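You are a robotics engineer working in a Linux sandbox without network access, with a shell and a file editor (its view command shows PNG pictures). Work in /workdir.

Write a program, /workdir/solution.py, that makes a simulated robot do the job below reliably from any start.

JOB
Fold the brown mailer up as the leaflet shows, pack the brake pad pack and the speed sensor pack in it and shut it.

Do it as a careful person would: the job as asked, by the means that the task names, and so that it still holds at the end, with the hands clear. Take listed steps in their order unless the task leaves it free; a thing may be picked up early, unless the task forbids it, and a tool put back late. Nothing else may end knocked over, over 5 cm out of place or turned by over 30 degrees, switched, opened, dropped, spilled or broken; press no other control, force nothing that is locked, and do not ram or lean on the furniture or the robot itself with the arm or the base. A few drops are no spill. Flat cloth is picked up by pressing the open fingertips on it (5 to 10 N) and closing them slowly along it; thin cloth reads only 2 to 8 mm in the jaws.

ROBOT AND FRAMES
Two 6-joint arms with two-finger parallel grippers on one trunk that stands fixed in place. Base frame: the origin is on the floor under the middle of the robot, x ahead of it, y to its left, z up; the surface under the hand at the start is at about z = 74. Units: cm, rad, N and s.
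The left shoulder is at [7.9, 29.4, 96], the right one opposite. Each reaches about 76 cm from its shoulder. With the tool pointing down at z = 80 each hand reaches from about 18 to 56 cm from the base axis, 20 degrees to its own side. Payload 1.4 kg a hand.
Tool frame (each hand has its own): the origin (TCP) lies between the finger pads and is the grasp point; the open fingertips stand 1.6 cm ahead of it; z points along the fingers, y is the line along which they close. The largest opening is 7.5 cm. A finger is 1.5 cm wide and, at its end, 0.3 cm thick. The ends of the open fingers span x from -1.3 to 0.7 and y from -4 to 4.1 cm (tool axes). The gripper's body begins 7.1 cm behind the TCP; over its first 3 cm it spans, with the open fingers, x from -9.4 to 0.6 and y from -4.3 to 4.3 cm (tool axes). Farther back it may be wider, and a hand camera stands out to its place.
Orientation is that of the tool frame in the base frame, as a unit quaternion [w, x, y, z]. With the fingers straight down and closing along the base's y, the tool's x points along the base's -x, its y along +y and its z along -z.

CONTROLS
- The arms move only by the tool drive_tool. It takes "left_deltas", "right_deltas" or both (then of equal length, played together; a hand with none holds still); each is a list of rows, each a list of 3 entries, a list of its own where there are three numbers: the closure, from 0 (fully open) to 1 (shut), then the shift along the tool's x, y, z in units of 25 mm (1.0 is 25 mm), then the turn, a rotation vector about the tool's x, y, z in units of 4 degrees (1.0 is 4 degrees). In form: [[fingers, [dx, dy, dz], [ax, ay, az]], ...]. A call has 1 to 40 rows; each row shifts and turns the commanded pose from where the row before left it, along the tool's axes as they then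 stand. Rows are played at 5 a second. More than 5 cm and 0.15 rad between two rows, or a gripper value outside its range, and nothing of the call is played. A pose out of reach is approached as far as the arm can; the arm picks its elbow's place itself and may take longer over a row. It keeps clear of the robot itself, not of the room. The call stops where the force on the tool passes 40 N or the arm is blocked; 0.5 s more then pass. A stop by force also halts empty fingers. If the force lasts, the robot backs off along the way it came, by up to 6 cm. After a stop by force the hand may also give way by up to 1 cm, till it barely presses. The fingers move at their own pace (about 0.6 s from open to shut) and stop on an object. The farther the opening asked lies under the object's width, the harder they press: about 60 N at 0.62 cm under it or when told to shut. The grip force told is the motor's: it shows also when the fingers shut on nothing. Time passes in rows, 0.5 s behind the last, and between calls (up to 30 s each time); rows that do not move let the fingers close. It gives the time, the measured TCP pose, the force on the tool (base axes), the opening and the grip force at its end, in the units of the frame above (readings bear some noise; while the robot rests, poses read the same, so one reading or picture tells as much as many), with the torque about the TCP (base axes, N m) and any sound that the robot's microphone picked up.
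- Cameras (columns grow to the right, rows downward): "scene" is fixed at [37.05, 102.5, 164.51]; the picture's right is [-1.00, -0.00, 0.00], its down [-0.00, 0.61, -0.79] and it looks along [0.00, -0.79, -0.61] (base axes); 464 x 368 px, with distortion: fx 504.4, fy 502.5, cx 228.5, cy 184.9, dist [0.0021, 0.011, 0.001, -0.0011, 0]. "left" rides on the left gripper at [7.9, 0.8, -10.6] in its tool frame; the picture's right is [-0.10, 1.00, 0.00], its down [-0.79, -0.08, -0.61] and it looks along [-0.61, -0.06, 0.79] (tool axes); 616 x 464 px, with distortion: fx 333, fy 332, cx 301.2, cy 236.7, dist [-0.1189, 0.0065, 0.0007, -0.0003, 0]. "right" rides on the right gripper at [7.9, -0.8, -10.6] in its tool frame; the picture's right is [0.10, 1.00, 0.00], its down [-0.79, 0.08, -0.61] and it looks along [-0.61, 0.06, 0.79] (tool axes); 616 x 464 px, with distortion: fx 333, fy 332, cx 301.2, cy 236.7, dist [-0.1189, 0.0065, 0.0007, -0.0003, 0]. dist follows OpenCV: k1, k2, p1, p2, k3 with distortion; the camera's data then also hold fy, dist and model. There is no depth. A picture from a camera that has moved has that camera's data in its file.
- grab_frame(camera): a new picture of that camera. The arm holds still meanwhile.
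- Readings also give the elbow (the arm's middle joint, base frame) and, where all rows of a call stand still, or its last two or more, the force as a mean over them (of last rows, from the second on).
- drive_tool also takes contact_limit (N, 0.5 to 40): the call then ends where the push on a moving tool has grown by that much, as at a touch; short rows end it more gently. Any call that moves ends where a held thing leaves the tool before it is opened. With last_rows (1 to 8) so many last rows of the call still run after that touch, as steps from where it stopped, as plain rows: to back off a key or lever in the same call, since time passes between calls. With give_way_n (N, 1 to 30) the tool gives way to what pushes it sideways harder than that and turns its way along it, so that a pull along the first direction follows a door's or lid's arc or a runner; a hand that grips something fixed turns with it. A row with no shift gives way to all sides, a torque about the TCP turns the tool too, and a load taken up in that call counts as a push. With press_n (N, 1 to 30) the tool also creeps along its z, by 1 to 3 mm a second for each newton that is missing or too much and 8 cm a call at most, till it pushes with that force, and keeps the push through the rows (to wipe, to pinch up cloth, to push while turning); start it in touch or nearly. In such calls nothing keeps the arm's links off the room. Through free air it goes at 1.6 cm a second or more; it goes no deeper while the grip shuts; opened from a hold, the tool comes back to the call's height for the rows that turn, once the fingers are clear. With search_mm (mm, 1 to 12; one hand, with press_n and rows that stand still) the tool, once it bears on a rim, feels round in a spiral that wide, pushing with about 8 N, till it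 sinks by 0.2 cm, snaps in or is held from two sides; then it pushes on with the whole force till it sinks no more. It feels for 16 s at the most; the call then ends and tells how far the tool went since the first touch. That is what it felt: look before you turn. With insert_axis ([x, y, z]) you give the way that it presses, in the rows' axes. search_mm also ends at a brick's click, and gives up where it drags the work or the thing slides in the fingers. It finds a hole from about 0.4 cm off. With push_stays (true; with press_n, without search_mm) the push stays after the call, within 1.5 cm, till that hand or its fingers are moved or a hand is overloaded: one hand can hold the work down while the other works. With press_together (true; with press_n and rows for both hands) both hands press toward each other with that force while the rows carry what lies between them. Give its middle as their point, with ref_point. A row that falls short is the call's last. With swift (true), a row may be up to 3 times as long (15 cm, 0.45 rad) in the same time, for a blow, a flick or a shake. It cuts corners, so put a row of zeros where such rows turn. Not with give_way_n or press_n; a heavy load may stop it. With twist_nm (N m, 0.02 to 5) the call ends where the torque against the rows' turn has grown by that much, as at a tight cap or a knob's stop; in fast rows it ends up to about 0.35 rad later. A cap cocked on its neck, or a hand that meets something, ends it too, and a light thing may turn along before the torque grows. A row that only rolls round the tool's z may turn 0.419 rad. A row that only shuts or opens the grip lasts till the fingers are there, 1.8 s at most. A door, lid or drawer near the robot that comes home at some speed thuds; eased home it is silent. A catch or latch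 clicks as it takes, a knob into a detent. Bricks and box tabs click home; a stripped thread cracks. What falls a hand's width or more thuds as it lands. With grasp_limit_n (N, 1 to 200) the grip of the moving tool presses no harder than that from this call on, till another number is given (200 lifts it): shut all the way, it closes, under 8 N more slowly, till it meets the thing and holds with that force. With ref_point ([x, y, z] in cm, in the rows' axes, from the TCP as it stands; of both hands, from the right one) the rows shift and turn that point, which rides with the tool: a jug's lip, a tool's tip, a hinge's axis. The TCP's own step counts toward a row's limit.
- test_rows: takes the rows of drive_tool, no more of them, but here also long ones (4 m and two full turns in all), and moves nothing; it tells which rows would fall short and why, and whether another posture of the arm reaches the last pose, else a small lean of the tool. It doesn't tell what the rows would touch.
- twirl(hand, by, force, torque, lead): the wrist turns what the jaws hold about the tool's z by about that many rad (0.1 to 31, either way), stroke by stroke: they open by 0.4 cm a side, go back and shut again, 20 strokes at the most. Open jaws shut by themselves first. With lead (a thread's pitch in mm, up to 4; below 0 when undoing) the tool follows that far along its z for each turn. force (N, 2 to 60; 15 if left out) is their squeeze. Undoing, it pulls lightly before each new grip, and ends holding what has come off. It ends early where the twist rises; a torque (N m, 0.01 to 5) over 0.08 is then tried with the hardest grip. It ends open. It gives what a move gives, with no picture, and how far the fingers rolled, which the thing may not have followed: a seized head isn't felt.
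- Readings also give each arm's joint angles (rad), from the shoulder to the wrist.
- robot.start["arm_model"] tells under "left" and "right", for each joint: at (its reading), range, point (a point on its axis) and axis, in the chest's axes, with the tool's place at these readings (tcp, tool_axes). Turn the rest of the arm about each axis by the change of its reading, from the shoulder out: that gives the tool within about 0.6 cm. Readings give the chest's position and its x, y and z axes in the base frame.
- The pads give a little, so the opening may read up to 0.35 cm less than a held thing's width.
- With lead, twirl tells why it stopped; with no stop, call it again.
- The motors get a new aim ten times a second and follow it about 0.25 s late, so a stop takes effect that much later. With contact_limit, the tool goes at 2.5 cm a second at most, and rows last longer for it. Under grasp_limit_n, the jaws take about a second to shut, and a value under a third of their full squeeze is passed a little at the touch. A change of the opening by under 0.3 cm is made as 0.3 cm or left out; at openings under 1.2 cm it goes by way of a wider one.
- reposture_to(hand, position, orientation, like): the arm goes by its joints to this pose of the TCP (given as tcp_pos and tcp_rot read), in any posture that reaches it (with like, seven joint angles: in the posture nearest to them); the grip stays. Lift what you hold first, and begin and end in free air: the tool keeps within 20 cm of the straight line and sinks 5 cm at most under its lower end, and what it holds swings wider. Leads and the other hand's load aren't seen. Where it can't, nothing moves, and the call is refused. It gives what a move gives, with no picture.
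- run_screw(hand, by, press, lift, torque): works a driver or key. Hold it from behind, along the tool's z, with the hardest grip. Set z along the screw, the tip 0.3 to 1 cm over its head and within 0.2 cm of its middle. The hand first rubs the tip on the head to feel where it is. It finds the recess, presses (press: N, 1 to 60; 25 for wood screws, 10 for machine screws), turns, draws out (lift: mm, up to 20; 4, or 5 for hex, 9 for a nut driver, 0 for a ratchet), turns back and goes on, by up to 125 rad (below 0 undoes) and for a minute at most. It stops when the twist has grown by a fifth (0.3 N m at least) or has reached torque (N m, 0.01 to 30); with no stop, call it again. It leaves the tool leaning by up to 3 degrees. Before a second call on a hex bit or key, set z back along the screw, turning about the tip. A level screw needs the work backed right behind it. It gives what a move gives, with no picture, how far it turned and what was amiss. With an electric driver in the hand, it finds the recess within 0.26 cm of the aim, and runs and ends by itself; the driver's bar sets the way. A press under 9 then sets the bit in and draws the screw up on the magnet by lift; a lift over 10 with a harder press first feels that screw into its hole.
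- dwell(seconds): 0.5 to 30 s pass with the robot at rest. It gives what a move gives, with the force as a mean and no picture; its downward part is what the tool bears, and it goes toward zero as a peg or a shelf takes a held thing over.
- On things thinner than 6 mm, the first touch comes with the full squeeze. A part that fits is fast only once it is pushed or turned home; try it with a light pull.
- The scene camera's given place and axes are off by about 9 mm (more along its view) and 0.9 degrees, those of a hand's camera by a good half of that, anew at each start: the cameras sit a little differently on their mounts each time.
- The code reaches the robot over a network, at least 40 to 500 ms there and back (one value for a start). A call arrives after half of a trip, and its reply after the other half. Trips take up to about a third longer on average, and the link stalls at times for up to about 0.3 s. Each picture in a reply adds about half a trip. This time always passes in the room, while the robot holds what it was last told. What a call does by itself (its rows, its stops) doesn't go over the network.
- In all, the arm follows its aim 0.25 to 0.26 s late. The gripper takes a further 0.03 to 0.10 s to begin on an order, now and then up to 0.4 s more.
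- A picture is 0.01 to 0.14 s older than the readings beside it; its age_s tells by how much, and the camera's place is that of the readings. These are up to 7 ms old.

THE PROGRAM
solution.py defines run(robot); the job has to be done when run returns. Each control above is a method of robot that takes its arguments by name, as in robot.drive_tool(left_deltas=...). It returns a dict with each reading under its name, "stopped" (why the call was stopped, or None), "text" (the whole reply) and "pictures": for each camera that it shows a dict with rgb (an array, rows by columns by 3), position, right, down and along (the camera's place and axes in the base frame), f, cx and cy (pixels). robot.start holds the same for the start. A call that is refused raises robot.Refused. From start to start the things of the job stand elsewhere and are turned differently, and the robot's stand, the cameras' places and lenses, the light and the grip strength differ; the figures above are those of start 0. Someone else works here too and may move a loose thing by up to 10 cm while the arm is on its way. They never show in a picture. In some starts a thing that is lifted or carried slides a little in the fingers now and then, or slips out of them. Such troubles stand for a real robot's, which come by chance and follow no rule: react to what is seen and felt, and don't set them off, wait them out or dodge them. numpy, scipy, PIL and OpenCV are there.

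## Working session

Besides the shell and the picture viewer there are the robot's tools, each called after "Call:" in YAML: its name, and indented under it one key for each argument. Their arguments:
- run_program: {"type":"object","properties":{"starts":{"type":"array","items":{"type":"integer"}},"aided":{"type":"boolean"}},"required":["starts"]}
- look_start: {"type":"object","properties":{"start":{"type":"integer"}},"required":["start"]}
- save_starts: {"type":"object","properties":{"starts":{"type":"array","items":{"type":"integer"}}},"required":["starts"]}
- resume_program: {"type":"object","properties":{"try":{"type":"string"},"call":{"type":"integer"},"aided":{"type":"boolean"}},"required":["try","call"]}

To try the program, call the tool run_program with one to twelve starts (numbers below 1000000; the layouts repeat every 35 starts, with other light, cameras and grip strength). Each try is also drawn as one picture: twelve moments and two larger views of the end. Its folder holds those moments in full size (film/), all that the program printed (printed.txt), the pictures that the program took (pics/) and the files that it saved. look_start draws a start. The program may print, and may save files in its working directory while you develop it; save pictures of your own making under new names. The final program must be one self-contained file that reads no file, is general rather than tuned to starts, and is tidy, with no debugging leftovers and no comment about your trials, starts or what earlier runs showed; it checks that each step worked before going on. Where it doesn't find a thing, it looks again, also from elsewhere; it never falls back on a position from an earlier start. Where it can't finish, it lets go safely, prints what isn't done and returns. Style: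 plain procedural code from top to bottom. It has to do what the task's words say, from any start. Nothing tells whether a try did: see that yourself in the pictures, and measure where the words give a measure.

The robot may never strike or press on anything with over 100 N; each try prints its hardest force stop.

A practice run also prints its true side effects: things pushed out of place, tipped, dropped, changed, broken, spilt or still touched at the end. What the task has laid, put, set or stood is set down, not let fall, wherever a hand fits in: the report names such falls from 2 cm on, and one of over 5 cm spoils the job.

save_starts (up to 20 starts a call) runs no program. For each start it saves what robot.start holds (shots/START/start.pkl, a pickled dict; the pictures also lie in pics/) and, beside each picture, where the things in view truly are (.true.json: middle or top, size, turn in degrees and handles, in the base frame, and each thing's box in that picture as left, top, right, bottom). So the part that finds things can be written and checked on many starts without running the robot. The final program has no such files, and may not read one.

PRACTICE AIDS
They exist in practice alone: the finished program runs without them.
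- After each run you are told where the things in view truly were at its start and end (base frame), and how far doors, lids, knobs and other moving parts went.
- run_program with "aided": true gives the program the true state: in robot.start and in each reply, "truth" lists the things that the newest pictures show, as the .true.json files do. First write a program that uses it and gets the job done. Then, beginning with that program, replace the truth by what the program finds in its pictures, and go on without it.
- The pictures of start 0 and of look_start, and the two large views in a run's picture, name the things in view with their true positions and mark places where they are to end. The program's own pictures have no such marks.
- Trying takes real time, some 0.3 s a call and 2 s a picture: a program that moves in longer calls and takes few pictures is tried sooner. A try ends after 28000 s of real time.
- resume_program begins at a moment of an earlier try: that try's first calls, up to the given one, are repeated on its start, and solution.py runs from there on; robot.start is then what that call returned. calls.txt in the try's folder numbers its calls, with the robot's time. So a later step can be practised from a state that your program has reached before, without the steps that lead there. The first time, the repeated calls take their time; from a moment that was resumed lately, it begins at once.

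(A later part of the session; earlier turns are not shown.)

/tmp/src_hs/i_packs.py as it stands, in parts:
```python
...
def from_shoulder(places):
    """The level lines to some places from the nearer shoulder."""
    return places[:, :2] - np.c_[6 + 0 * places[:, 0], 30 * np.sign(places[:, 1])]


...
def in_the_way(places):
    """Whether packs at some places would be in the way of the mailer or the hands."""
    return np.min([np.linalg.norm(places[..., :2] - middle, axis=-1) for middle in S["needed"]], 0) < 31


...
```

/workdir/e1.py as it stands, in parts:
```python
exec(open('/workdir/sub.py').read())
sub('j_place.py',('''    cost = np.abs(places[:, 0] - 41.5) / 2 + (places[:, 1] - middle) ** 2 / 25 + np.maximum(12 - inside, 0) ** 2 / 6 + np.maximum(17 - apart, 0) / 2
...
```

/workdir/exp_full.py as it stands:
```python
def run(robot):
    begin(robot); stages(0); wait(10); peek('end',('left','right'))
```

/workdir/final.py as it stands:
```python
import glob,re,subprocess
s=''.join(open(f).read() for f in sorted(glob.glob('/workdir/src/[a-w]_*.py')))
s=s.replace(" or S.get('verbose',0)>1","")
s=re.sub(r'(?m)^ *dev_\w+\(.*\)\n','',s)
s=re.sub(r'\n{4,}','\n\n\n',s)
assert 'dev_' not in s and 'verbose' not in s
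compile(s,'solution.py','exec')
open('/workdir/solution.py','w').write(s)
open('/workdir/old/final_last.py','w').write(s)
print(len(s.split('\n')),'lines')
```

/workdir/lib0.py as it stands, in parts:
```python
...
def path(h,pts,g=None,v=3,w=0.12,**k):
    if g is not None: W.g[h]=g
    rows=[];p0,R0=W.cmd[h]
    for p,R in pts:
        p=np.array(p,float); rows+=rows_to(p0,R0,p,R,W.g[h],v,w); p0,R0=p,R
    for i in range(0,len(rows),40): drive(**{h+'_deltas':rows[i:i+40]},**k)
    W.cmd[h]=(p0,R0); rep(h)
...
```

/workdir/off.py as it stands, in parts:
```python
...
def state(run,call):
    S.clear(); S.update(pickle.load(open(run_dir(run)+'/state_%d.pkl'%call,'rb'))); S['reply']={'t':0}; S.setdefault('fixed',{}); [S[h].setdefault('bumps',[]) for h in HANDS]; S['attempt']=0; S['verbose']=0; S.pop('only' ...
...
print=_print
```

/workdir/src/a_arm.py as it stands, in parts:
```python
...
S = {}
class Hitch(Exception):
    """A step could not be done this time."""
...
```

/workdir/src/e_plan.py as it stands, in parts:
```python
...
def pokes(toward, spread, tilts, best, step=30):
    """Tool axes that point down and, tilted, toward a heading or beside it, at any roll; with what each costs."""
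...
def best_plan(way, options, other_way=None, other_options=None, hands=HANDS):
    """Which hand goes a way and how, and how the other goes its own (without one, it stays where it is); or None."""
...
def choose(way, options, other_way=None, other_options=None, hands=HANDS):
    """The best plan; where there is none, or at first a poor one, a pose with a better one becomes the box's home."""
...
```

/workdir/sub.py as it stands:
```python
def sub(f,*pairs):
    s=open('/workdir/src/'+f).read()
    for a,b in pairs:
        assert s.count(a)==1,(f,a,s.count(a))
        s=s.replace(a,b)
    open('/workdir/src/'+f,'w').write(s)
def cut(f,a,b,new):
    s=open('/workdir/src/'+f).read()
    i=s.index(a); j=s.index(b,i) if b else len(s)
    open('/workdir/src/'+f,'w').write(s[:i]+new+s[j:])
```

```bash
cd /workdir && cat src/i_packs.py; awk '/DONE fold_sides/{on=1} on{print}' runs/176_start2017/log.txt | cut -c1-170 | head -60; grep -E "places|aside" runs/176_start{2017,92,127}/log.txt | cut -c1-120; echo; awk '/DONE fold_sides/{on=1} on{print} /DONE pack_both/{exit}' runs/176_start92/log.txt | cut -c1-150 | grep -v obs | head -40
```

```text
# ---------------------------------------------------------------- the packs

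def at_pack(x, y, yaw, height, **more):
    """The stop of a hand over a pack that lies, in the mailer's frame, with its length along a heading."""
    return stop([x, y, 0.45 + height], turn("z", yaw - 90), sway=0.03, **more)


def pose_in_mailer(pack):
    return np.r_[to_mailer(pack["at"])[:2], pack["yaw"] - S["box"][2]]


def find_pack(name):
    """Makes sure that a pack's place is known, by looking from here or else from elsewhere."""
    if name in S["packs"] or seek_pack(name, [look(hand) for hand in HANDS]) or note_pack(name, views_round(2)):
        return
    if not any(seek_pack(name, look_round(headings)) for headings in SWEEPS):
        raise Hitch("the %s is not to be seen" % name)


def taking_way(name, pose, height):
    width, more = S["packs"][name]["size"][1], dict(grip=(name,), touch=("base",))
    gape = min(width + 2.6, JAW)
    return [at_pack(*pose, 7, opening=gape), at_pack(*pose, 2.6, opening=gape, exact=0.25, **more),
            at_pack(*pose, 0.1, opening=gape, step=0.4, pause=0.2, near=1.1, **more), at_pack(*pose, 0.1, opening=width - 0.55, rows=4, pause=0.2, **more),
            at_pack(*pose, height, opening=width - 0.55, **more)]


def putting_way(name, pose, floor, height):
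    width, more = S["packs"][name]["size"][1], dict(grip=(name,), touch=("base",))
    way = [at_pack(*pose, z, opening=width - 0.55, exact=0.25, **more) for z in (height, floor + 1.1)]
    way[1]["near"] = 1.2
    way.append(at_pack(*pose, floor, opening=width - 0.55, step=0.4, **more))
    return way + [at_pack(*pose, z, opening=width + 0.9, **more) for z in (floor, floor + 1, max(height, 8))]


def between(a, b):
    """Some stops on the straight way from one stop to another."""
    return [dict(a, tip=a["tip"] + t * (b["tip"] - a["tip"]), R=a["R"] @ spin(t * unspin(a["R"].T @ b["R"]))) for t in (0.25, 0.5, 0.75)]


def plan_carry(name, goals, height, least=0.15):
    """How a hand takes a pack to the first of some goals (x, y, heading, floor) that it can: (plan, turn, goal), or None."""
    start, options = pose_in_mailer(S["packs"][name]), shifted(straddles([1, 0, 0], np.arange(-45, 46, 2.5)), [(0, -1, 0, 0)])
    takes = [(half, taking_way(name, start + [0, 0, half], height)) for half in (0, 180)]
    takes = [(half, way) for half, way in takes if any(rate(hand, way, options, 1) for hand in HANDS)]
    for goal in goals if takes else []:
        plans = [(best_plan(way + between(way[-1], put[0]) * (height < 5) + put, options), half, goal)
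                 for half, way in takes for put in [putting_way(name, goal[:3], goal[3], height)]]
        plans = [plan for plan in plans if plan[0] and plan[0]["score"] > least]
        if plans:
            return max(plans, key=lambda plan: plan[0]["score"] - plan[0]["cost"])


def carry_pack(name, plan, half, goal, height):
    """Takes a pack, as it is seen from above it, and sets it down, as it is seen in the hand."""
    hand, expected = plan["hand"], pose_in_mailer(S["packs"][name]) + [0, 0, half]
    dev_plan(plan)
    travel(hand, in_room(plan, taking_way(name, expected, height))[0])
    if not note_pack(name, [look(hand)]):
        raise Hitch("the pack is not where it was")
    change = pose_in_mailer(S["packs"][name]) - expected
    change[2] = wrap(2 * change[2]) / 2
    if np.abs(change * [1, 1, 0.2]).max() > 3:
        raise Hitch("the pack has moved")
    take, put = taking_way(name, expected + change, height), putting_way(name, goal[:3], goal[3], height)
    del S["packs"][name]
    go(plan, take[1:-1])
    if abs(S[hand]["opening"] - take[-1]["opening"] - 0.4) > 0.7 or S[hand]["squeeze"] < 8:
        raise Hitch("the fingers did not close on the pack")
    S[hand]["load"] = 3.5
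    go(plan, take[-1:])
    if height > 5:
        travel(hand, in_room(plan, put)[0])
        view = look(hand)
        track([view, look(OTHER[hand])])
        tip = pose_of(hand)[0]
        sight = sight_pack(name, developed(view), tip[2] - 0.55, True)
        slid = to_mailer(sight["at"]) - to_mailer(tip) + plan["shift"] + [0, 0, 0.55] if sight["miss"] < 0.5 else np.zeros(3)
        slid[1] -= np.clip(slid[1], -0.3, 0.4)
        dev_note("slid", slid, sight)
        put = [dict(s, tip=s["tip"] - np.clip(slid, [0, -3, -1], [0, 3, 0])) for s in put]
    go(plan, put[:1])
    if S[hand]["squeeze"] < 8:
        raise Hitch("the pack has slipped out")
    go(plan, put[1:3])
    S[hand]["load"] = 0.0
    go(plan, [dict(put[3], rows=3)] + put[4:])


def sliding_way(name, toward, aside=0.0):
    """A fingertip, pressing on a pack so far from its middle, slides it by a step in the mailer's frame."""
    pack = S["packs"][name]
    end, more = turn("z", pose_in_mailer(pack)[2])[:, 0], dict(grip=(name,), sway=0.03, folds={})
    top = to_mailer(pack["at"]) + pack["size"][2] * UP + aside * end * np.sign(end @ toward)
    return [stop(top + 6 * UP, **more), stop(top + UP, exact=0.3, **more), stop(top, step=0.3, **more), stop(top, force=-5 * UP, **more),
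            stop(top + toward, force=3 * unit(toward) - 5 * UP, step=0.8, **more), stop(top + toward, **more), stop(top + toward + 6 * UP, **more)]


def from_shoulder(places):
    """The level lines to some places from the nearer shoulder."""
    return places[:, :2] - np.c_[6 + 0 * places[:, 0], 30 * np.sign(places[:, 1])]


def draw_nearer(name):
    """Slides a pack that no hand can take toward where one can."""
    at = S["packs"][name]["at"]
    places = at + 11 * turn("z", np.arange(0, 360, 15)[:, None])[..., 0]
    room = np.min([S["inside"][cell(places)], S["apart"][cell(places)], gap_to_chest(places)], 0)
    cost = np.abs(np.linalg.norm(from_shoulder(places), axis=1) - 34) + 2 * np.maximum(10 - room, 0)
    way = sliding_way(name, (places[cost.argmin()] - at) @ box_frame(S["box"])[1], 1.5)
    plan = choose(way, pokes([1, 0], range(0, 360, 30), (0, 20, 35, 50), 0))
    del S["packs"][name]
    travel(plan["hand"], in_room(plan, way)[0])
    go(plan, way[1:])


def in_the_way(places):
    """Whether packs at some places would be in the way of the mailer or the hands."""
    return np.min([np.linalg.norm(places[..., :2] - middle, axis=-1) for middle in S["needed"]], 0) < 31


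def park(name):
    """Sets a pack aside, where it is out of the way and easy to take again."""
    find_pack(name)
    places, goals = GRID[::3, ::3].reshape(-1, 3), []
    reach = from_shoulder(places)
    cost = np.linalg.norm(places - S["packs"][name]["at"], axis=1) / 4 + np.abs(np.linalg.norm(reach, axis=1) - 36)
    fine = (S["inside"][cell(places)] > 7) & (S["apart"][cell(places)] > 7) & ~in_the_way(places) & (cost < 45) & (places[:, 0] > 8)
    for other, pack in S["packs"].items():
        fine &= (other == name) | (np.linalg.norm(places - pack["at"], axis=1) > 13)
    for shift in ((2.5, 0, 0), (-2.5, 0, 0), (0, 2.5, 0), (0, -2.5, 0)):
        fine &= ~in_the_way(places + shift)
    for k in [k for k in np.argsort(cost) if fine[k]][:60:2]:
        goals.append(np.r_[to_mailer(places[k])[:2], np.degrees(np.arctan2(reach[k, 1], reach[k, 0])) - S["box"][2], 0.0])
    carry = plan_carry(name, goals, 2.8, 0.55) or plan_carry(name, goals, 2.8)
    if carry:
        carry_pack(name, *carry, 2.8)
    else:
        draw_nearer(name)
    find_pack(name)


def in_box(name):
    return name in S["packs"] and (np.abs(to_mailer(S["packs"][name]["at"])) < [7, 3.2, 2.6]).all()


def stowed(name):
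    """Whether a pack lies in the box and leaves room for the tuck behind the front wall."""
    return in_box(name) and to_mailer(S["packs"][name]["at"])[1] - PACKS[name][0] / 2 > -5.0


def push_back(name):
    """Slides a pack in the box away from the front wall, while the other hand holds the box."""
    x, y, _ = to_mailer(S["packs"][name]["at"])
    way = sliding_way(name, np.array([0, 0.6 - y, 0]), (0, -1, 1)[S["attempt"] % 3])
    del S["packs"][name]
    plan, _ = steady_across(1 if x > 0 else -1, way, pokes([0, 1], range(-90, 91, 15), (0, 10, 20, 30, 40), 15, 15))
    follow(plan, way)
    let_go(plan["other"]["hand"], 3.5)


def put_in(name, side):
    """Lays a pack in one half of the box."""
    find_pack(name)
    if stowed(name):
        return
    if in_box(name):
        push_back(name)
    else:
        carry = plan_carry(name, [np.array([2.95 * side, 0.5, 90, 0.3])], 9)
        if not carry:
            return park(name) if near_to(S["home"], 1.5) else carry_box(S["home"])
        carry_pack(name, *carry, 9)
    withdraw()
    find_pack(name)
t1038 DONE fold_sides front=89 back=90 fe+=90 be+=90 wing+=30 outer+=90 top+=82 inner+=98 fe-=90 be-=90 wing-=7 outer-=90 top-=82 inner-=98
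t1038 MARK fold_sides call 540
t1038 plan right 1.00 [0. 0. 0.] tilt90 az90 
t1050  obs544 lr 0.78  [ 42.4 -15.1 -87. ] err[-0.   0.1  0.1]  
t1075  obs561 lr 0.90  [ 41.5 -13.9 -84.4] err[-0.1  0.1  0. ]  
t1075 MARK pack the brake pad pack call 561
t1075 home [ 39.5 -14.  -96.6] 1.0
t1075 ! pack the brake pad pack: the hands need more room for this
t1075  obs563 lr 0.90  [ 41.5 -13.9 -84.3] err[-0.1  0.1  0.1]  
t1075 MARK pack the brake pad pack call 563
t1075 plan right 1.00 [0. 0. 0.] tilt90 az100 
t1088  obs567 lr 0.84  [ 41.7 -13.8 -84. ] err[0.1 0.2 0.4]  
t1113  obs584 lr 0.91  [ 39.5 -14.1 -97.5] err[-0.1  0.1  0.3]  
t1113 MARK pack the brake pad pack call 584
t1113 home [  37.5  -17.  -104.6] 0.6924892106558235
t1113 ! pack the brake pad pack: the hands need more room for this
t1113  obs586 lr 0.92  [ 39.4 -14.1 -97.5] err[-0.2  0.1  0.3]  
t1113 MARK pack the brake pad pack call 586
t1113 plan right 1.00 [0. 0. 0.] tilt90 az100 
t1125  obs590 lr 0.86  [ 39.5 -14.  -97.1] err[-0.1  0.1  0.8]  
t1148  obs605 lr 0.92  [  37.3  -16.8 -105.4] err[-0.2  0.   0.2]  
t1148 MARK pack the brake pad pack call 605
t1148 home [  35.5  -20.  -116.6] 0.8810494890192341
t1148 ! pack the brake pad pack: the hands need more room for this
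t1148  obs607 lr 0.92  [  37.3  -16.8 -105.4] err[-0.2  0.   0.2]  
t1148 MARK pack the brake pad pack call 607
t1148 GAVE UP could not pack the brake pad pack
t1148 ! GAVE UP could not pack the brake pad pack
t1160   TRUE end [  37.5  -16.9 -105.6] front=90 back=89 fe+=90 be+=90 wing+=25 outer+=90 top+=81 inner+=98 fe-?=90 be-?=90 outer-?=90 top-=80 inner-?=98
runs/176_start2017/log.txt:t36 places [ 46.  -18.   11.3] [ 45.  -11.  -96.6]
runs/176_start2017/log.txt:t75 MARK set the speed sensor pack aside call 53
runs/176_start92/log.txt:t46 places [ 48.  -16.   13.6] [ 45.  -11.  -96.6]
runs/176_start92/log.txt:t76 MARK set the brake pad pack aside call 63
runs/176_start92/log.txt:t95 MARK set the brake pad pack aside call 74
runs/176_start92/log.txt:t133 MARK set the brake pad pack aside call 89
runs/176_start92/log.txt:t170 MARK set the brake pad pack aside call 110
runs/176_start92/log.txt:t178 ! set the speed sensor pack aside: the pack has moved
runs/176_start92/log.txt:t187 MARK set the speed sensor pack aside call 118
runs/176_start127/log.txt:t50 places [ 46.  -18.   11.3] [ 45.  -11.  -96.6]
runs/176_start127/log.txt:t80 MARK set the brake pad pack aside call 62
runs/176_start127/log.txt:t99 MARK set the brake pad pack aside call 71
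runs/176_start127/log.txt:t134 MARK set the brake pad pack aside call 94
runs/176_start127/log.txt:t142 ! set the speed sensor pack aside: the pack has moved
runs/176_start127/log.txt:t152 MARK set the speed sensor pack aside call 102

t1123 DONE fold_sides front=89 back=90 lid=3 fe+=90 be+=90 outer+=90 top+=82 inner+=98 fe-=90 be-=90 outer-=90 top-=82 inner-=98
t1123 MARK fold_sides call 575
t1123 plan right 0.49 [ 0. -1.  0.] tilt32 az90 
t1129  pack brake (array([ 24.8, -60.3,  73.9]), 122, np.float64(1.7), np.float64(0.13)) ([24.7, -60.0, 74.8], 122.0)
t1140 STOP row 6 (right hand): the held thing left the tool 
t1148 slid [0. 0. 0.] {'miss': 99}
t1149 ! pack the brake pad pack: the pack has slipped out
t1158 MARK pack the brake pad pack call 596
t1158  pack brake LOST ([24.7, -60.1, 74.8], 125.0)
t1164  pack brake (array([ 24.9, -60. ,  73.9]), 125, np.float64(1.7), np.float64(0.25)) ([24.7, -60.1, 74.8], 125.0)
t1164 plan right 0.67 [ 0. -1.  0.] tilt30 az90 
t1167  pack brake (array([ 24.8, -60.2,  73.9]), 126, np.float64(1.7), np.float64(0.16)) ([24.7, -60.1, 74.8], 125.0)
t1184 slid [-0.   0.  -0.3] {'at': array([ 42.6, -12.2,  82.5]), 'yaw': np.float64(1.9618119383896675), 'size': array([7.5, 4.8, 1.7]), 'miss': np.flo
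t1201  pack brake (array([ 42.5, -12.1,  73.9]), 1, np.float64(1.7), np.float64(0.35)) ([42.6, -12.1, 75.1], -177.0)
t1201 MARK pack the brake pad pack call 625
t1201 plan right 0.55 [ 0. -1.  0.] tilt30 az-90 
t1206  pack speed (array([ 16.7, -47.7,  73.8]), -40, np.float64(1.7), np.float64(0.2)) ([16.7, -47.6, 74.8], -40.0)
t1224  pack speed (array([ 25.3, -51.5,  73.8]), -49, np.float64(1.7), np.float64(0.22)) ([25.1, -51.2, 74.8], -49.0)
t1227 MARK pack the speed sensor pack call 646
t1227 plan right 1.00 [ 0. -1.  0.] tilt8 az-90 
t1232  pack speed (array([ 25.2, -51.5,  73.8]), -49, np.float64(1.7), np.float64(0.19)) ([25.1, -51.2, 74.8], -49.0)
t1247  pack speed (array([ 25.3, -60.7,  73.9]), 123, np.float64(1.7), np.float64(0.2)) ([25.1, -60.2, 74.8], -58.0)
t1251 MARK pack the speed sensor pack call 664
t1251 plan right 0.92 [ 0. -1.  0.] tilt30 az90 
t1257  pack speed (array([ 25.3, -60.5,  73.9]), 123, np.float64(1.7), np.float64(0.14)) ([25.1, -60.2, 74.8], -58.0)
t1273 slid [-0.1  0.  -0.3] {'at': array([ 42.8, -18.1,  82.7]), 'yaw': np.float64(2.3488994528701257), 'size': array([8.5, 4.5, 1.7]), 'miss': np.flo
t1291  pack speed (array([ 42.6, -17.8,  73.8]), 3, np.float64(1.7), np.float64(0.37)) ([42.4, -18.1, 75.1], 3.0)
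t1291 MARK pack the speed sensor pack call 689
t1291 DONE pack_both front=89 back=90 fe+=90 be+=90 outer+=90 top+=82 inner+=98 fe-=90 be-=90 outer-=90 top-=82 inner-=98
```

```bash
cd /workdir && awk '/MARK raise a side/{buf=""} {buf=buf "\n" $0} /DONE fold_sides/{print buf}' runs/176_start2027/log.txt | cut -c1-170; grep -n "STOP.*force\|  at " runs/176_start2027/log.txt | cut -c1-260
```

```text
t663 MARK raise a side wall call 328
t675 plan right 0.81 [0.  0.5 0. ] tilt40 az90 | [0. 0. 0.] tilt90 az-40
t681  obs334 lr 0.92  [ 41.2   0.  272.2] err[ 0.3 -0.4 -1. ]  
t695  obs343 r 0.82  [ 41.4   0.2 272.7] err[ 0.5 -0.4 -1. ] top+=1/6 
t722 STOP row 5 (right hand): the held thing left the tool 
t729 STOP row 4 (right hand): the held thing left the tool 
t734 HEARD click, click
t758  obs381 lr 0.97  [ 41.2   0.8 271.5] err[ 0.3 -0.4 -0.6] top+=74/84 inner+=102/95 
t758 MARK lock a side wall call 381
t758 plan left 0.80 [0.  0.5 0. ] tilt45 az90 | [0.  0.5 0. ] tilt35 az90
t766  obs384 lr 0.92  [ 41.4   0.7 271.7] err[ 0.5 -0.4 -0.3]  
t780  obs392 l 0.81  [ 41.5   0.8 271. ] err[ 0.8 -0.4 -1.4]  
t818 STOP row 6 (left hand): the held thing left the tool 
t828 STOP row 2 (left hand): the held thing left the tool 
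t849 HEARD click, click
t872  obs447 lr 0.95  [ 41.8  -0.2 268.8] err[ 0.5 -0.5 -0.5] top-=73/82 inner+=98/94 inner-=102/98 
t872 MARK lock a side wall call 447
t872 DONE fold_sides front=89 back=90 lid=2 fe+=90 be+=90 wing+=2 outer+=90 top+=82 inner+=98 fe-=90 be-=90 wing-=2 outer-=90 top-=82 inner-=98
22:t283 STOP row 23 (right hand): the force on the tool passed its limit at 40 N (the readin 
23:t283   at right [42.2 -3.3 74.8] [-3.1  8.2  0.8] q [ 0.4  0.9  1.6  0.5  0.5 -0.9] F [-0.5 -1.4  2.7] want [  0.   0. -20.] eadings are from after the stop); the commanded pose is now the measured one
```

```bash
cd /workdir && cat > t_far.py <<'EOF'
import os
exec(open('/workdir/off.py').read())
seen={}
for d in sorted(glob.glob('/workdir/runs/1[4-7]*_start*')):
    n=int(d.split('start')[1])%35
    if os.path.exists(d+'/log.txt'):
        L=[l for l in open(d+'/log.txt') if 'MARK lay_out' in l]
        if L: seen[n]=(d.split('/')[-1],int(L[0].split()[-1]))
for n,(r,c) in sorted(seen.items()):
    state(r,c)
    print(n,r,[(p['at'][:2].round().tolist(),round(float(np.linalg.norm(from_shoulder(p['at'][None]))))) for p in S['packs'].values()])
EOF
python3 t_far.py; grep -n "from_shoulder\|in_the_way" src/*.py
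```

```text
0 166_start70 [([40.0, 42.0], 36), ([41.0, -42.0], 37)]
1 166_start71 [([40.0, 42.0], 36), ([40.0, -42.0], 36)]
2 171_start72 [([40.0, 42.0], 37), ([40.0, -42.0], 36)]
3 171_start73 [([39.0, 42.0], 35), ([41.0, -42.0], 37)]
4 171_start74 [([30.0, -60.0], 38), ([19.0, -67.0], 39)]
5 171_start75 [([41.0, 42.0], 37), ([40.0, -42.0], 36)]
6 163_start76 [([40.0, 42.0], 36), ([37.0, -48.0], 36)]
7 171_start77 [([24.0, -51.0], 28), ([19.0, -64.0], 36)]
8 166_start78 [([53.0, -37.0], 48), ([43.0, 39.0], 38)]
9 171_start79 [([40.0, 42.0], 36), ([40.0, -42.0], 36)]
10 171_start80 [([55.0, -40.0], 50), ([40.0, 42.0], 36)]
11 171_start81 [([41.0, 42.0], 37), ([40.0, -42.0], 36)]
12 172_start82 [([41.0, 40.0], 36), ([41.0, -42.0], 37)]
13 166_start118 [([2.0, 56.0], 26), ([22.0, 63.0], 37)]
14 172_start84 [([40.0, 42.0], 36), ([40.0, -42.0], 36)]
15 172_start85 [([24.0, -46.0], 24), ([25.0, -60.0], 36)]
16 172_start86 [([28.0, -32.0], 22), ([40.0, 42.0], 36)]
17 172_start87 [([47.0, -38.0], 41), ([40.0, 42.0], 36)]
18 172_start88 [([31.0, 43.0], 28), ([40.0, -42.0], 36)]
19 159_start54 [([40.0, 42.0], 36), ([40.0, -42.0], 36)]
20 159_start55 [([50.0, 42.0], 46), ([40.0, -42.0], 36)]
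21 159_start56 [([40.0, 42.0], 36), ([40.0, -42.0], 37)]
22 176_start92 [([25.0, -60.0], 36), ([17.0, -47.0], 20)]
23 159_start58 [([18.0, -56.0], 28), ([19.0, -71.0], 43)]
24 163_start59 [([41.0, 42.0], 37), ([40.0, -42.0], 36)]
25 163_start60 [([40.0, 42.0], 36), ([41.0, -42.0], 37)]
26 172_start201 [([1.0, 47.0], 18), ([13.0, 66.0], 37)]
27 163_start62 [([16.0, -47.0], 19), ([22.0, -63.0], 37)]
28 163_start63 [([40.0, 42.0], 36), ([40.0, -42.0], 36)]
29 166_start64 [([41.0, 42.0], 37), ([40.0, -42.0], 36)]
30 166_start65 [([40.0, 42.0], 36), ([41.0, -42.0], 37)]
31 163_start66 [([41.0, 42.0], 37), ([40.0, -42.0], 36)]
32 176_start2027 [([37.0, -36.0], 32), ([41.0, 42.0], 37)]
33 172_start243 [([24.0, 60.0], 35), ([10.0, 67.0], 37)]
34 166_start69 [([40.0, 42.0], 36), ([40.0, -42.0], 36)]
src/i_packs.py:101:def from_shoulder(places):
src/i_packs.py:111:    cost = np.abs(np.linalg.norm(from_shoulder(places), axis=1) - 34) + 2 * np.maximum(10 - room, 0)
src/i_packs.py:119:def in_the_way(places):
src/i_packs.py:128:    reach = from_shoulder(places)
src/i_packs.py:130:    fine = (S["inside"][cell(places)] > 7) & (S["apart"][cell(places)] > 7) & ~in_the_way(places) & (cost < 45) & (places[:, 0] > 8)
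src/i_packs.py:134:        fine &= ~in_the_way(places + shift)
src/m_job.py:30:        achieve("set the %s aside" % name, lambda: name in S["packs"] and not in_the_way(S["packs"][name]["at"]), lambda: park(name))
```

```bash
cd /workdir && cat > e2.py <<'EOF'
exec(open('/workdir/sub.py').read())
sub('i_packs.py',('''    plan = choose(way, pokes([1, 0], range(0, 360, 30), (0, 20, 35, 50), 0))
''','''    plan = best_plan(way, pokes([1, 0], range(0, 360, 30), (0, 20, 35, 50), 0))
    if not plan:
        raise Hitch("no hand reaches the " + name)
'''),('''def park(name):
''','''def lies_ready(name):
    pack = S["packs"].get(name)
    return bool(pack) and not in_the_way(pack["at"]) and np.linalg.norm(from_shoulder(pack["at"][None])) < 56


def park(name):
'''))
sub('m_job.py',('''lambda: name in S["packs"] and not in_the_way(S["packs"][name]["at"]), lambda: park(name))''','''lambda: lies_ready(name), lambda: park(name), tries=7)'''))
EOF
python3 e2.py && sh mk.sh exp_full.py; sed -n 1,32p runs/176_start92/log.txt | cut -c1-160; sed -n 12,26p runs/176_start2027/log.txt | cut -c1-200; grep -h "STOP.*force" runs/1[67]*/log.txt | cut -c1-60 | wc -l; for f in $(grep -l "STOP.*force" runs/159*/log.txt runs/1[67]*/log.txt); do echo $f $(grep -A1 "STOP.*force" $f | grep " at " | cut -c1-130); done
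```

```text
t46  obs50 llllllrrrrrr 0.93  [ 39.9 -32.2 -59.8] err[0.1 0.2 0.2]  
t46  pack brake (array([ 76. , -11.2,  73.8]), 81, np.float64(1.7), np.float64(0.49)) ([75.1, -11.9, 74.8], -99.0)
t46  pack speed (array([ 21.9, -43.9,  73.8]), -8, np.float64(1.7), np.float64(0.34)) ([21.6, -43.8, 74.8], -8.0)
t46 places [ 48.  -16.   13.6] [ 45.  -11.  -96.6]
t58 plan right 0.79 [0. 0. 0.] tilt50 az60 
t72  pack brake (array([ 74.5, -12.8,  74. ]), 81, np.float64(1.7), np.float64(0.1)) ([73.5, -12.3, 74.8], -99.0)
t76  obs63 lr 0.92  [ 39.6 -32.2 -59.8] err[-0.2  0.2  0.2]  
t76 MARK set the brake pad pack aside call 63
t76 plan right 1.00 [0. 0. 0.] tilt50 az60 
t90  pack brake (array([ 63.9, -15.9,  74. ]), 79, np.float64(1.7), np.float64(0.08)) ([63.4, -15.4, 74.8], -101.0)
t95  obs74 lr 0.93  [ 37.2 -33.8 -57.9] err[-0.2  0.2  0.2]  
t95 MARK set the brake pad pack aside call 74
t95 plan right 1.00 [0. 0. 0.] tilt35 az30 
t115  pack brake LOST ([52.9, -18.6, 74.8], -103.0)
t130  pack brake (array([ 52.9, -18.3,  73.7]), 80, np.float64(1.7), np.float64(0.42)) ([52.9, -18.6, 74.8], -103.0)
t133  obs89 lr 0.89  [ 29.2 -40.2 -49.5] err[-0.2  0.2  0.1]  
t133 MARK set the brake pad pack aside call 89
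t133 plan right 1.00 [ 0. -1.  0.] tilt2 az90 
t142  pack brake (array([ 52.8, -17.9,  73.9]), 78, np.float64(1.7), np.float64(0.14)) ([52.9, -18.6, 74.8], -103.0)
t166  pack brake (array([ 25.2, -60.2,  73.9]), 122, np.float64(1.7), np.float64(0.16)) ([24.7, -60.0, 74.8], 122.0)
t170  obs110 lr 0.82  [ 28.9 -40.3 -48.8] err[-0.2  0.3  0.2]  
t170 MARK set the brake pad pack aside call 110
t170 plan right 0.36 [ 0. -1.  0.] tilt10 az-90 
t178  pack speed (array([ 16.7, -47.2,  73.9]), -40, np.float64(1.7), np.float64(0.16)) ([16.7, -47.6, 74.8], -40.0)
t178 ! set the speed sensor pack aside: the pack has moved
t187  obs118 lr 0.83  [ 28.9 -40.4 -48.9] err[-0.2  0.2  0.1]  
t187 MARK set the speed sensor pack aside call 118
t187 plan left 0.37 [-11.   8.   0.] tilt28 az-30 | [ 5. -8.  0.] tilt0 az0
t192  obs121 lr 0.85  [ 29.1 -40.4 -48.6] err[-0.1  0.2  0.4]  
t199  obs124 lr 0.90  [ 29.1 -40.6 -48.7] err[-0.   0.   0.3]  
t231  obs136 lr 0.86  [ 46.6 -15.9 -23.8] err[-0.6  0.3 -0.1] be-=0/-14 
t231 MARK turn the blank call 136
t112  obs82 lr 0.91  [ 48.9  -1.7 153.7] err[ 0.3 -0.5 -0.7]  
t149  obs94 lr 0.94  [ 43.    5.4 154.1] err[ 0.3 -0.3 -0.5]  
t149 MARK turn the blank call 94
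t227  obs118 lllllrrrrr 0.93  [ 43.2   5.4 154.1] err[ 0.5 -0.3 -0.5]  
t227 DONE lay_out 
t227 MARK lay_out call 118
t227 plan left 1.00 [0. 0. 0.] tilt90 az120 | [-3.   8.4  0. ] tilt28 az-60
t233  obs121 lr 0.90  [ 43.2   5.5 154.1] err[ 0.5 -0.2 -0.5]  
t246  obs129 l 0.83  [ 43.2   5.2 154. ] err[ 0.5 -0.4 -0.6]  
t272  obs146 l 0.79  [ 43.2   5.5 153. ] err[ 0.6 -0.1 -1.6] back=16/17 base=17/17 
t283 STOP row 23 (right hand): the force on the tool passed its limit at 40 N (the readin 
t283   at right [42.2 -3.3 74.8] [-3.1  8.2  0.8] q [ 0.4  0.9  1.6  0.5  0.5 -0.9] F [-0.5 -1.4  2.7] want [  0.   0. -20.] eadings are from after the stop); the commanded pose is now the measured on
t323  obs168 lr 0.95  [ 43.2   5.4 153. ] err[ 0.3 -0.4 -0.5] front=64/63 back=63/64 base=0/0 
t323 MARK raise the front and back walls call 168
t323 plan left 1.00 [0. 0. 0.] tilt90 az100 
15
runs/159_start43/log.txt t6 STOP row 11 (right hand): the force on the tool passed its limit at 58 N (the readin t6 at right [ 36.3 -24.7 95.3] [-163.7 -24.7 21.3] q [0.2 0.2 1.7 1.2 0. 0.5] F [-5. -2.8 -2.8] want [0. 0. 0.] eadings ar t9 STOP row 4 (right hand): the force on the tool passed its limit at 57 N (the reading t9 at right [ 33.7 -22.2 96.8] [-166.3 -22.2 22.8] q [ 0.4 0.1 1.7 1.2 -0.1 0.5] F [-4.1 0.7 -3.6] want [0. 0. 0.] adin t11 STOP row 4 (right hand): the force on the tool passed its limit at 60 N (the reading t11 at right [ 33.3 -21.5 96.4] [-166.7 -21.5 22.4] q [ 0.4 0.1 1.7 1.2 -0. 0.5] F [-2. -0.2 -2.6] want [0. 0. 0.] adi
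runs/159_start51/log.txt t316 STOP row 23 (right hand): the force on the tool passed its limit at 40 N (the readin t316 at right [41.2 -5.9 74.8] [-2.8 8.9 0.8] q [ 0.3 0.9 1.6 0.5 0.5 -0.8] F [ 0.8 -0.4 0.5] want [ 0. 0. -20.] eadin
runs/163_start118/log.txt t459 STOP row 2 (right hand): the force on the tool passed its limit at 40 N (the reading t459 at right [43.6 1.8 74.9] [17.8 2.7 0.9] q [0.8 1.3 0.5 1.2 0. 0.7] F [-5.6 -5.2 -3. ] want [0. 0. 0.] adings are from a
runs/163_start131/log.txt t1452 STOP row 7 (left hand): the force on the tool passed its limit at 40 N (the readings t1452 at left [51.5 14.8 74.8] [-8.4 -0.1 0.8] q [-0.3 0.7 2. -0.3 0.1 0.1] F [-1.3 -0.3 2.2] want [-0.3 -1.5 -4. ] dings
runs/163_start188/log.txt t276 STOP row 23 (right hand): the force on the tool passed its limit at 40 N (the readin t276 at right [35.2 14.2 74.8] [2.1 8.5 0.8] q [ 0.8 0.9 1.6 0.1 0.3 -1.6] F [1.7 1.8 1.1] want [ 0. 0. -17.1] eadings
runs/163_start43/log.txt t280 STOP row 19 (left hand): the force on the tool passed its limit at 40 N (the reading t280 at left [49.2 3.6 74.7] [3. 9.4 0.7] q [-0.3 1.2 0.9 0.9 -0.5 0.8] F [ 6.7 -0.5 3. ] want [ 0. 0. -20.] adings ar
runs/163_start63/log.txt t833 STOP row 10 (right hand): the force on the tool passed its limit at 40 N (the readin t833 at right [39.3 -8.6 74.6] [8.9 0. 0.6] q [ 0.7 0.5 2.2 -0.1 -0.4 -0.5] F [-1. -0.6 3.2] want [-0. 1.5 -4. ] eadings
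runs/166_start166/log.txt t922 STOP row 10 (right hand): the force on the tool passed its limit at 40 N (the readin t922 at right [37.1 4.9 74.9] [19.6 1.3 0.9] q [ 1. 0.7 2.3 -0.7 0. 1.8] F [0.4 0.8 0.9] want [1.3 4.8 0.6] eadings are
runs/166_start69/log.txt t265 STOP row 23 (left hand): the force on the tool passed its limit at 40 N (the reading t265 at left [39.5 3.4 74.8] [3.2 8.7 0.8] q [-0.4 0.8 1.7 0.4 -0.5 0.9] F [-0.3 -0.3 1.4] want [ 0. 0. -20.] adings ar
runs/166_start70/log.txt t259 STOP row 23 (right hand): the force on the tool passed its limit at 40 N (the readin t259 at right [39.7 -3.5 74.8] [-3. 8.7 0.8] q [ 0.4 0.9 1.7 0.5 0.5 -0.8] F [-0.1 -0.4 1.2] want [ 0. 0. -20.] eadin
runs/166_start71/log.txt t391 STOP row 23 (right hand): the force on the tool passed its limit at 40 N (the readin t391 at right [43.7 -2.9 74.8] [-3.5 8. 0.8] q [ 0.4 1. 1.4 0.6 0.5 -0.8] F [-0.3 -1.5 1.1] want [ 0. 0. -20.] eadin
runs/171_start208/log.txt t336 STOP row 23 (right hand): the force on the tool passed its limit at 40 N (the readin t336 at right [35. 12.1 74.8] [4.5 8. 0.8] q [ 0.8 0.9 1.6 0.2 0.3 -1.4] F [2.2 1.3 1.1] want [ 0. 0. -19.5] eadings
runs/171_start72/log.txt t308 STOP row 23 (right hand): the force on the tool passed its limit at 40 N (the readin t308 at right [40.2 -1.3 87.4] [ 0.1 4.8 13.4] q [ 0.7 0.5 1.5 0.7 -0. -0.3] F [2.9 2.2 3. ] want [ -2.1 4. -14.8] eadin
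runs/171_start80/log.txt t323 STOP row 23 (left hand): the force on the tool passed its limit at 40 N (the reading t323 at left [40.4 1.2 74.9] [3.1 7.9 0.9] q [-0.4 0.9 1.6 0.5 -0.5 0.8] F [1.8 0.3 0.7] want [ 0. 0. -20.] adings are f
runs/171_start81/log.txt t375 STOP row 23 (right hand): the force on the tool passed its limit at 40 N (the readin t375 at right [40.4 -2.8 87.4] [ 0.2 5. 13.4] q [ 0.7 0.4 1.8 0.5 -0.1 -0.3] F [1.6 1.3 1.5] want [ -1.9 4.1 -14.8] eadin
runs/172_start201/log.txt t383 STOP row 23 (left hand): the force on the tool passed its limit at 40 N (the reading t383 at left [39.4 19.6 87.5] [-0.3 4.9 13.5] q [-0.3 0.2 2. 0.6 -0. 0.1] F [ 0.4 -0.3 0.1] want [ -0.8 -4.4 -14.8] adi
runs/176_start2027/log.txt t283 STOP row 23 (right hand): the force on the tool passed its limit at 40 N (the readin t283 at right [42.2 -3.3 74.8] [-3.1 8.2 0.8] q [ 0.4 0.9 1.6 0.5 0.5 -0.9] F [-0.5 -1.4 2.7] want [ 0. 0. -20.] eadin
```

```bash
cd /workdir && python3 final.py && python3 -c "import ast;ast.parse(open('solution.py').read())" && diff solution.py old/final_173.py; cp solution.py old/final_177.py; rm -rf old/src_177; cp -r src old/src_177; python3 -c "print([(s,s%35) for s in (3032,3067,3023,3036,3043,3014,3018,3025,3037,3042,3033,3017)])"
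```

```text
2335 lines
1554,1556c1554
<     plan = best_plan(way, pokes([1, 0], range(0, 360, 30), (0, 20, 35, 50), 0))
<     if not plan:
<         raise Hitch("no hand reaches the " + name)
---
>     plan = choose(way, pokes([1, 0], range(0, 360, 30), (0, 20, 35, 50), 0))
1567,1571d1564
< def lies_ready(name):
<     pack = S["packs"].get(name)
<     return bool(pack) and not in_the_way(pack["at"]) and np.linalg.norm(from_shoulder(pack["at"][None])) < 56
< 
< 
1682,1683c1675
<     cost = np.abs(places[:, 0] - 41.5) / 2 + np.maximum(places[:, 0] - 45, 0) * 2 + (places[:, 1] - middle) ** 2 / 25
<     cost += np.maximum(12 - inside, 0) ** 2 / 6 + np.maximum(17 - apart, 0) / 2
---
>     cost = np.abs(places[:, 0] - 41.5) / 2 + (places[:, 1] - middle) ** 2 / 25 + np.maximum(12 - inside, 0) ** 2 / 6 + np.maximum(17 - apart, 0) / 2
2034d2025
<         S["clicks"] = 0
2044a2036
>     S["clicks"] = 0
2240c2232
<     achieve(what, lambda: fold(name) >= least - ease * S["attempt"], from_home, {name: range(0, most + 1, 5)}, tries=7)
---
>     achieve(what, lambda: fold(name) >= least - ease * S["attempt"], from_home, {name: range(0, most + 1, 5)}, tries=5)
2248c2240
<         achieve("set the %s aside" % name, lambda: lies_ready(name), lambda: park(name), tries=7)
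---
>         achieve("set the %s aside" % name, lambda: name in S["packs"] and not in_the_way(S["packs"][name]["at"]), lambda: park(name))
2272d2263
<     """Rolls a side wall in until its tabs have clicked, or until it has stayed in through several more strokes."""
2281,2282c2272,2273
<     achieve("lock a side wall", lambda: rolled(side) and (S["clicks"] or S["attempt"] > 4), step,
<             {flap: shapes, **{name: () for name in flap}, "back": range(50, 95, 5), "wing" + MARK[side]: range(0, 80, 8)}, tries=7)
---
>     achieve("lock a side wall", lambda: S["clicks"] and rolled(side), step,
>             {flap: shapes, **{name: () for name in flap}, "back": range(50, 95, 5), "wing" + MARK[side]: range(0, 80, 8)}, tries=6)
[(3032, 22), (3067, 22), (3023, 13), (3036, 26), (3043, 33), (3014, 4), (3018, 8), (3025, 15), (3037, 27), (3042, 32), (3033, 23), (3017, 7)]
```

Call:
run_program:
  starts: [3032,3067,3023,3036,3043,3014,3018,3025,3037,3042,3033,3017]

```text
start 3032: the program ran to its end; ended at 1899 s after 923 calls; force stops 0; side effects: none; picture: runs/177_start3032/film.png
truly, at the start (base frame, cm): brown mailer middle [39.9, -32.4, 74.1], turned -60.0 degrees; brake pad pack middle [75.1, -11.9, 74.8], turned -99.0 degrees; brown mailer inside top [40.2, -32.2, 74.3], turned -60.0 degrees; speed sensor pack middle [21.6, -43.8, 74.8], turned -8.0 degrees; brown mailer front wall middle [32.5, -36.6, 74.1], turned to 0.0 degrees (shut 90.0, open 0.0); brown mailer right front ear middle [38.3, -46.5, 74.1], turned to -0.0 degrees (shut 90.0, open 0.0); brown mailer right outer wall middle [46.0, -43.0, 74.1], turned to -0.0 degrees (shut 90.0, open 0.0); brown mailer left front ear middle [26.8, -26.6, 74.1], turned to -0.0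 degrees (shut 90.0, open 0.0); brown mailer right wall top middle [47.6, -45.8, 74.1], turned to 0.0 degrees (shut 90.0, open 0.0); brown mailer right inner wall middle [49.2, -48.5, 74.1], turned to 0.0 degrees (shut 90.0, open 0.0); brown mailer left outer wall middle [33.8, -21.7, 74.1], turned to -0.0 degrees (shut 90.0, open 0.0); brown mailer back wall middle [47.3, -28.1, 74.1], turned to -0.0 degrees (shut 90.0, open 0.0); brown mailer right back ear middle [52.9, -38.1, 74.1], turned to 0.0 degrees (shut 90.0, open 0.0); brown mailer left wall top middle [32.1, -18.9, 74.1], turned to -0.0 degrees (shut 90.0, open 0.0); brown mailer left inner wall middle [30.5, -16.2, 74.1], turned to -0.0 degrees (shut 90.0, open 0.0); brown mailer left back ear middle [41.4, -18.2, 74.1], turned to 0.0 degrees (shut 90.0, open 0.0)
truly, at the end (base frame, cm): brown mailer right wall top middle [40.5, -23.2, 80.0], turned to 83.3 degrees (shut 90.0, open 0.0); brown mailer right lid wing middle [40.6, -22.2, 77.6], turned to 93.0 degrees (shut 90.0, open 0.0); brown mailer right outer wall middle [40.4, -23.5, 77.1], turned to 89.6 degrees (shut 90.0, open 0.0); brown mailer right inner wall middle [40.5, -22.8, 77.2], turned to 95.9 degrees (shut 90.0, open 0.0); brown mailer lid middle [41.7, -14.2, 79.7], turned to 91.4 degrees (shut 90.0, open 0.0); brown mailer front wall middle [36.1, -13.4, 77.0], turned to 89.5 degrees (shut 90.0, open 0.0); brown mailer tuck flap middle [36.4, -13.5, 76.9], turned to 88.1 degrees (shut 90.0, open 0.0); brown mailer back wall middle [47.2, -15.0, 77.1], turned to 91.0 degrees (shut 90.0, open 0.0); brown mailer left wall top middle [42.9, -5.3, 80.0], turned to 83.1 degrees (shut 90.0, open 0.0); brown mailer left lid wing middle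 [42.9, -6.2, 77.6], turned to 91.7 degrees (shut 90.0, open 0.0); brown mailer left inner wall middle [42.9, -5.7, 77.2], turned to 96.2 degrees (shut 90.0, open 0.0); brown mailer left outer wall middle [43.0, -4.9, 77.1], turned to 89.6 degrees (shut 90.0, open 0.0)
truly, parts that move: brown mailer front wall turns from 90 (shut) to 0 (open) degrees: 0 at the start, -11.8 to 146.3 on the way, 89.5 at the end; brown mailer right front ear turns from 90 (shut) to 0 (open) degrees: -0 at the start, -22.9 to 155.1 on the way, 89.5 at the end; brown mailer right outer wall turns from 90 (shut) to 0 (open) degrees: -0 at the start, -1.9 to 90.5 on the way, 89.6 at the end; brown mailer left front ear turns from 90 (shut) to 0 (open) degrees: -0 at the start, -22.9 to 172 on the way, 89.5 at the end; brown mailer right wall top turns from 90 (shut) to 0 (open) degrees: 0 at the start, 0 to 99.2 on the way, 83.3 at the end; brown mailer right inner wall turns from 90 (shut) to 0 (open) degrees: 0 at the start, 0 to 110.5 on the way, 95.9 at the end; brown mailer left outer wall turns from 90 (shut) to 0 (open) degrees: -0 at the start, -1.1 to 90.5 on the way, 89.6 at the end; brown mailer back wall turns from 90 (shut) to 0 (open) degrees: -0 at the start, -0 to 136.1 on the way, 91 at the end
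set the speed sensor pack aside: the pack has moved
fold the back ear: the hands need more room for this
fold a wing: the hands need more room for this

start 3067: the program ran to its end; ended at 195 s after 103 calls; force stops 0; side effects: none; picture: runs/177_start3067/film.png
truly, at the start (base frame, cm): brown mailer middle [39.9, -32.3, 74.1], turned -60.0 degrees; brake pad pack middle [75.1, -11.9, 74.8], turned -99.0 degrees; brown mailer inside top [40.2, -32.1, 74.3], turned -60.0 degrees; speed sensor pack middle [21.6, -43.8, 74.8], turned -8.0 degrees; brown mailer front wall middle [32.5, -36.6, 74.1], turned to 0.0 degrees (shut 90.0, open 0.0); brown mailer left front ear middle [26.9, -26.6, 74.1], turned to -0.0 degrees (shut 90.0, open 0.0); brown mailer left outer wall middle [33.8, -21.7, 74.1], turned to -0.0 degrees (shut 90.0, open 0.0); brown mailer left wall top middle [32.1, -18.9, 74.1], turned to -0.0 degrees (shut 90.0, open 0.0); brown mailer right front ear middle [38.3, -46.5, 74.1], turned to -0.0 degrees (shut 90.0, open 0.0); brown mailer left inner wall middle [30.6, -16.2, 74.1], turned to -0.0 degrees (shut 90.0, open 0.0); brown mailer right outer wall middle [46.0, -43.0, 74.1], turned to -0.0 degrees (shut 90.0, open 0.0); brown mailer back wall middle [47.3, -28.1, 74.1], turned to -0.0 degrees (shut 90.0, open 0.0); brown mailer left back ear middle [41.4, -18.2, 74.1], turned to 0.0 degrees (shut 90.0, open 0.0); brown mailer right wall top middle [47.6, -45.8, 74.1], turned to 0.0 degrees (shut 90.0, open 0.0); brown mailer right back ear middle [52.9, -38.1, 74.1], turned to 0.0 degrees (shut 90.0, open 0.0); brown mailer right inner wall middle [49.2, -48.5, 74.1], turned to 0.0 degrees (shut 90.0,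 open 0.0)
truly, at the end (base frame, cm): brown mailer middle [39.4, -32.6, 74.1], turned -60.0 degrees; brake pad pack middle [72.6, -12.4, 74.8], turned -100.0 degrees; brown mailer inside top [39.7, -32.4, 74.3], turned -60.0 degrees; speed sensor pack middle [21.6, -43.8, 74.8], turned -8.0 degrees; brown mailer left outer wall middle [33.2, -22.0, 74.2], turned to 0.0 degrees (shut 90.0, open 0.0); brown mailer back wall middle [46.8, -28.3, 74.2], turned to 0.0 degrees (shut 90.0, open 0.0); brown mailer left back ear middle [40.8, -18.4, 74.2], turned to 0.0 degrees (shut 90.0, open 0.0); brown mailer front wall middle [32.0, -36.9, 74.2], turned to 0.0 degrees (shut 90.0, open 0.0); brown mailer left wall top middle [31.6, -19.2, 74.2], turned to 0.0 degrees (shut 90.0, open 0.0); brown mailer left front ear middle [26.3, -26.9, 74.2], turned to 0.0 degrees (shut 90.0, open 0.0); brown mailer left inner wall middle [30.0, -16.5, 74.2], turned to 0.0 degrees (shut 90.0, open 0.0); brown mailer lid middle [54.0, -24.1, 74.2], turned to 0.0 degrees (shut 90.0, open 0.0); brown mailer left lid wing middle [48.9, -15.1, 74.2], turned to 0.0 degrees (shut 90.0, open 0.0); brown mailer right outer wall middle [45.5, -43.2, 74.2], turned to 0.0 degrees (shut 90.0, open 0.0); brown mailer right back ear middle [52.4, -38.3, 74.2], turned to 0.0 degrees (shut 90.0, open 0.0); brown mailer right front ear middle [37.9, -46.7, 74.2], turned to 0.0 degrees (shut 90.0, open 0.0)
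truly, parts that move: brown mailer front wall turns from 90 (shut) to 0 (open) degrees: 0 at the start, 0 to 0 on the way, 0 at the end; brown mailer left front ear turns from 90 (shut) to 0 (open) degrees: -0 at the start, -0 to -0 on the way, 0 at the end; brown mailer left outer wall turns from 90 (shut) to 0 (open) degrees: -0 at the start, -0 to -0 on the way, 0 at the end; brown mailer left wall top turns from 90 (shut) to 0 (open) degrees: -0 at the start, -0 to -0 on the way, 0 at the end; brown mailer right front ear turns from 90 (shut) to 0 (open) degrees: -0 at the start, -0 to -0 on the way, 0 at the end; brown mailer left inner wall turns from 90 (shut) to 0 (open) degrees: -0 at the start, -0 to -0 on the way, 0 at the end; brown mailer right outer wall turns from 90 (shut) to 0 (open) degrees: -0 at the start, -0 to -0 on the way, 0 at the end; brown mailer back wall turns from 90 (shut) to 0 (open) degrees: -0 at the start, -0 to -0 on the way, 0 at the end
Stopped: could not set the brake pad pack aside. Not done: lay out, fold front and back, fold ears, fold sides, pack both, fold lid, shut lid.

start 3023: the program ran to its end; ended at 2003 s after 1032 calls; force stops 2, the hardest at 40 N; side effects: none; picture: runs/177_start3023/film.png
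truly, at the start (base frame, cm): brown mailer middle [27.2, 40.3, 74.1], turned -170.0 degrees; brake pad pack middle [1.3, 56.0, 74.8], turned -91.0 degrees; brown mailer inside top [27.3, 39.9, 74.3], turned -170.0 degrees; speed sensor pack middle [40.5, 9.7, 74.8], turned -143.0 degrees; brown mailer tuck flap middle [31.6, 15.7, 74.1], turned to -0.0 degrees (shut 90.0, open 0.0); brown mailer back wall middle [28.7, 31.8, 74.1], turned to -0.0 degrees (shut 90.0, open 0.0); brown mailer right lid wing middle [20.0, 21.7, 74.1], turned to 0.0 degrees (shut 90.0, open 0.0); brown mailer lid middle [30.2, 23.6, 74.1], turned to -0.0 degrees (shut 90.0, open 0.0); brown mailer left back ear middle [40.0, 34.0, 74.1], turned to 0.0 degrees (shut 90.0, open 0.0); brown mailer left outer wall middle [39.3, 42.4, 74.1], turned to -0.0 degrees (shut 90.0, open 0.0); brown mailer right back ear middle [17.4, 30.0, 74.1], turned to 0.0 degrees (shut 90.0, open 0.0); brown mailer left lid wing middle [40.4, 25.3, 74.1], turned to 0.0 degrees (shut 90.0, open 0.0); brown mailer right outer wall middle [15.2, 38.1, 74.1], turned to -0.0 degrees (shut 90.0, open 0.0); brown mailer front wall middle [25.8, 48.7, 74.1], turned to 0.0 degrees (shut 90.0, open 0.0); brown mailer left wall top middle [42.5, 43.0, 74.1], turned to 0.0 degrees (shut 90.0, open 0.0); brown mailer left front ear middle [37.1, 50.6, 74.1], turned to -0.0 degrees (shut 90.0, open 0.0)
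truly, at the end (base frame, cm): brown mailer left wall top middle [39.4, 37.8, 80.0], turned to 82.1 degrees (shut 90.0, open 0.0); brown mailer left lid wing middle [39.0, 36.9, 77.6], turned to 93.0 degrees (shut 90.0, open 0.0); brown mailer left inner wall middle [39.2, 37.4, 77.2], turned to 97.1 degrees (shut 90.0, open 0.0); brown mailer left outer wall middle [39.5, 38.1, 77.1], turned to 89.6 degrees (shut 90.0, open 0.0); brown mailer lid middle [35.3, 29.7, 79.7], turned to 91.4 degrees (shut 90.0, open 0.0); brown mailer front wall middle [30.2, 32.4, 77.0], turned to 89.4 degrees (shut 90.0, open 0.0); brown mailer back wall middle [40.2, 27.2, 77.1], turned to 91.0 degrees (shut 90.0, open 0.0); leaflet middle [47.2, 61.8, 87.3], turned -40.0 degrees; brown mailer right wall top middle [31.1, 21.7, 80.0], turned to 76.3 degrees (shut 90.0, open 0.0); brown mailer right inner wall middle [31.3, 22.1, 77.3], turned to 102.8 degrees (shut 90.0, open 0.0); brown mailer right outer wall middle [31.0, 21.4, 77.1], turned to 89.7 degrees (shut 90.0, open 0.0)
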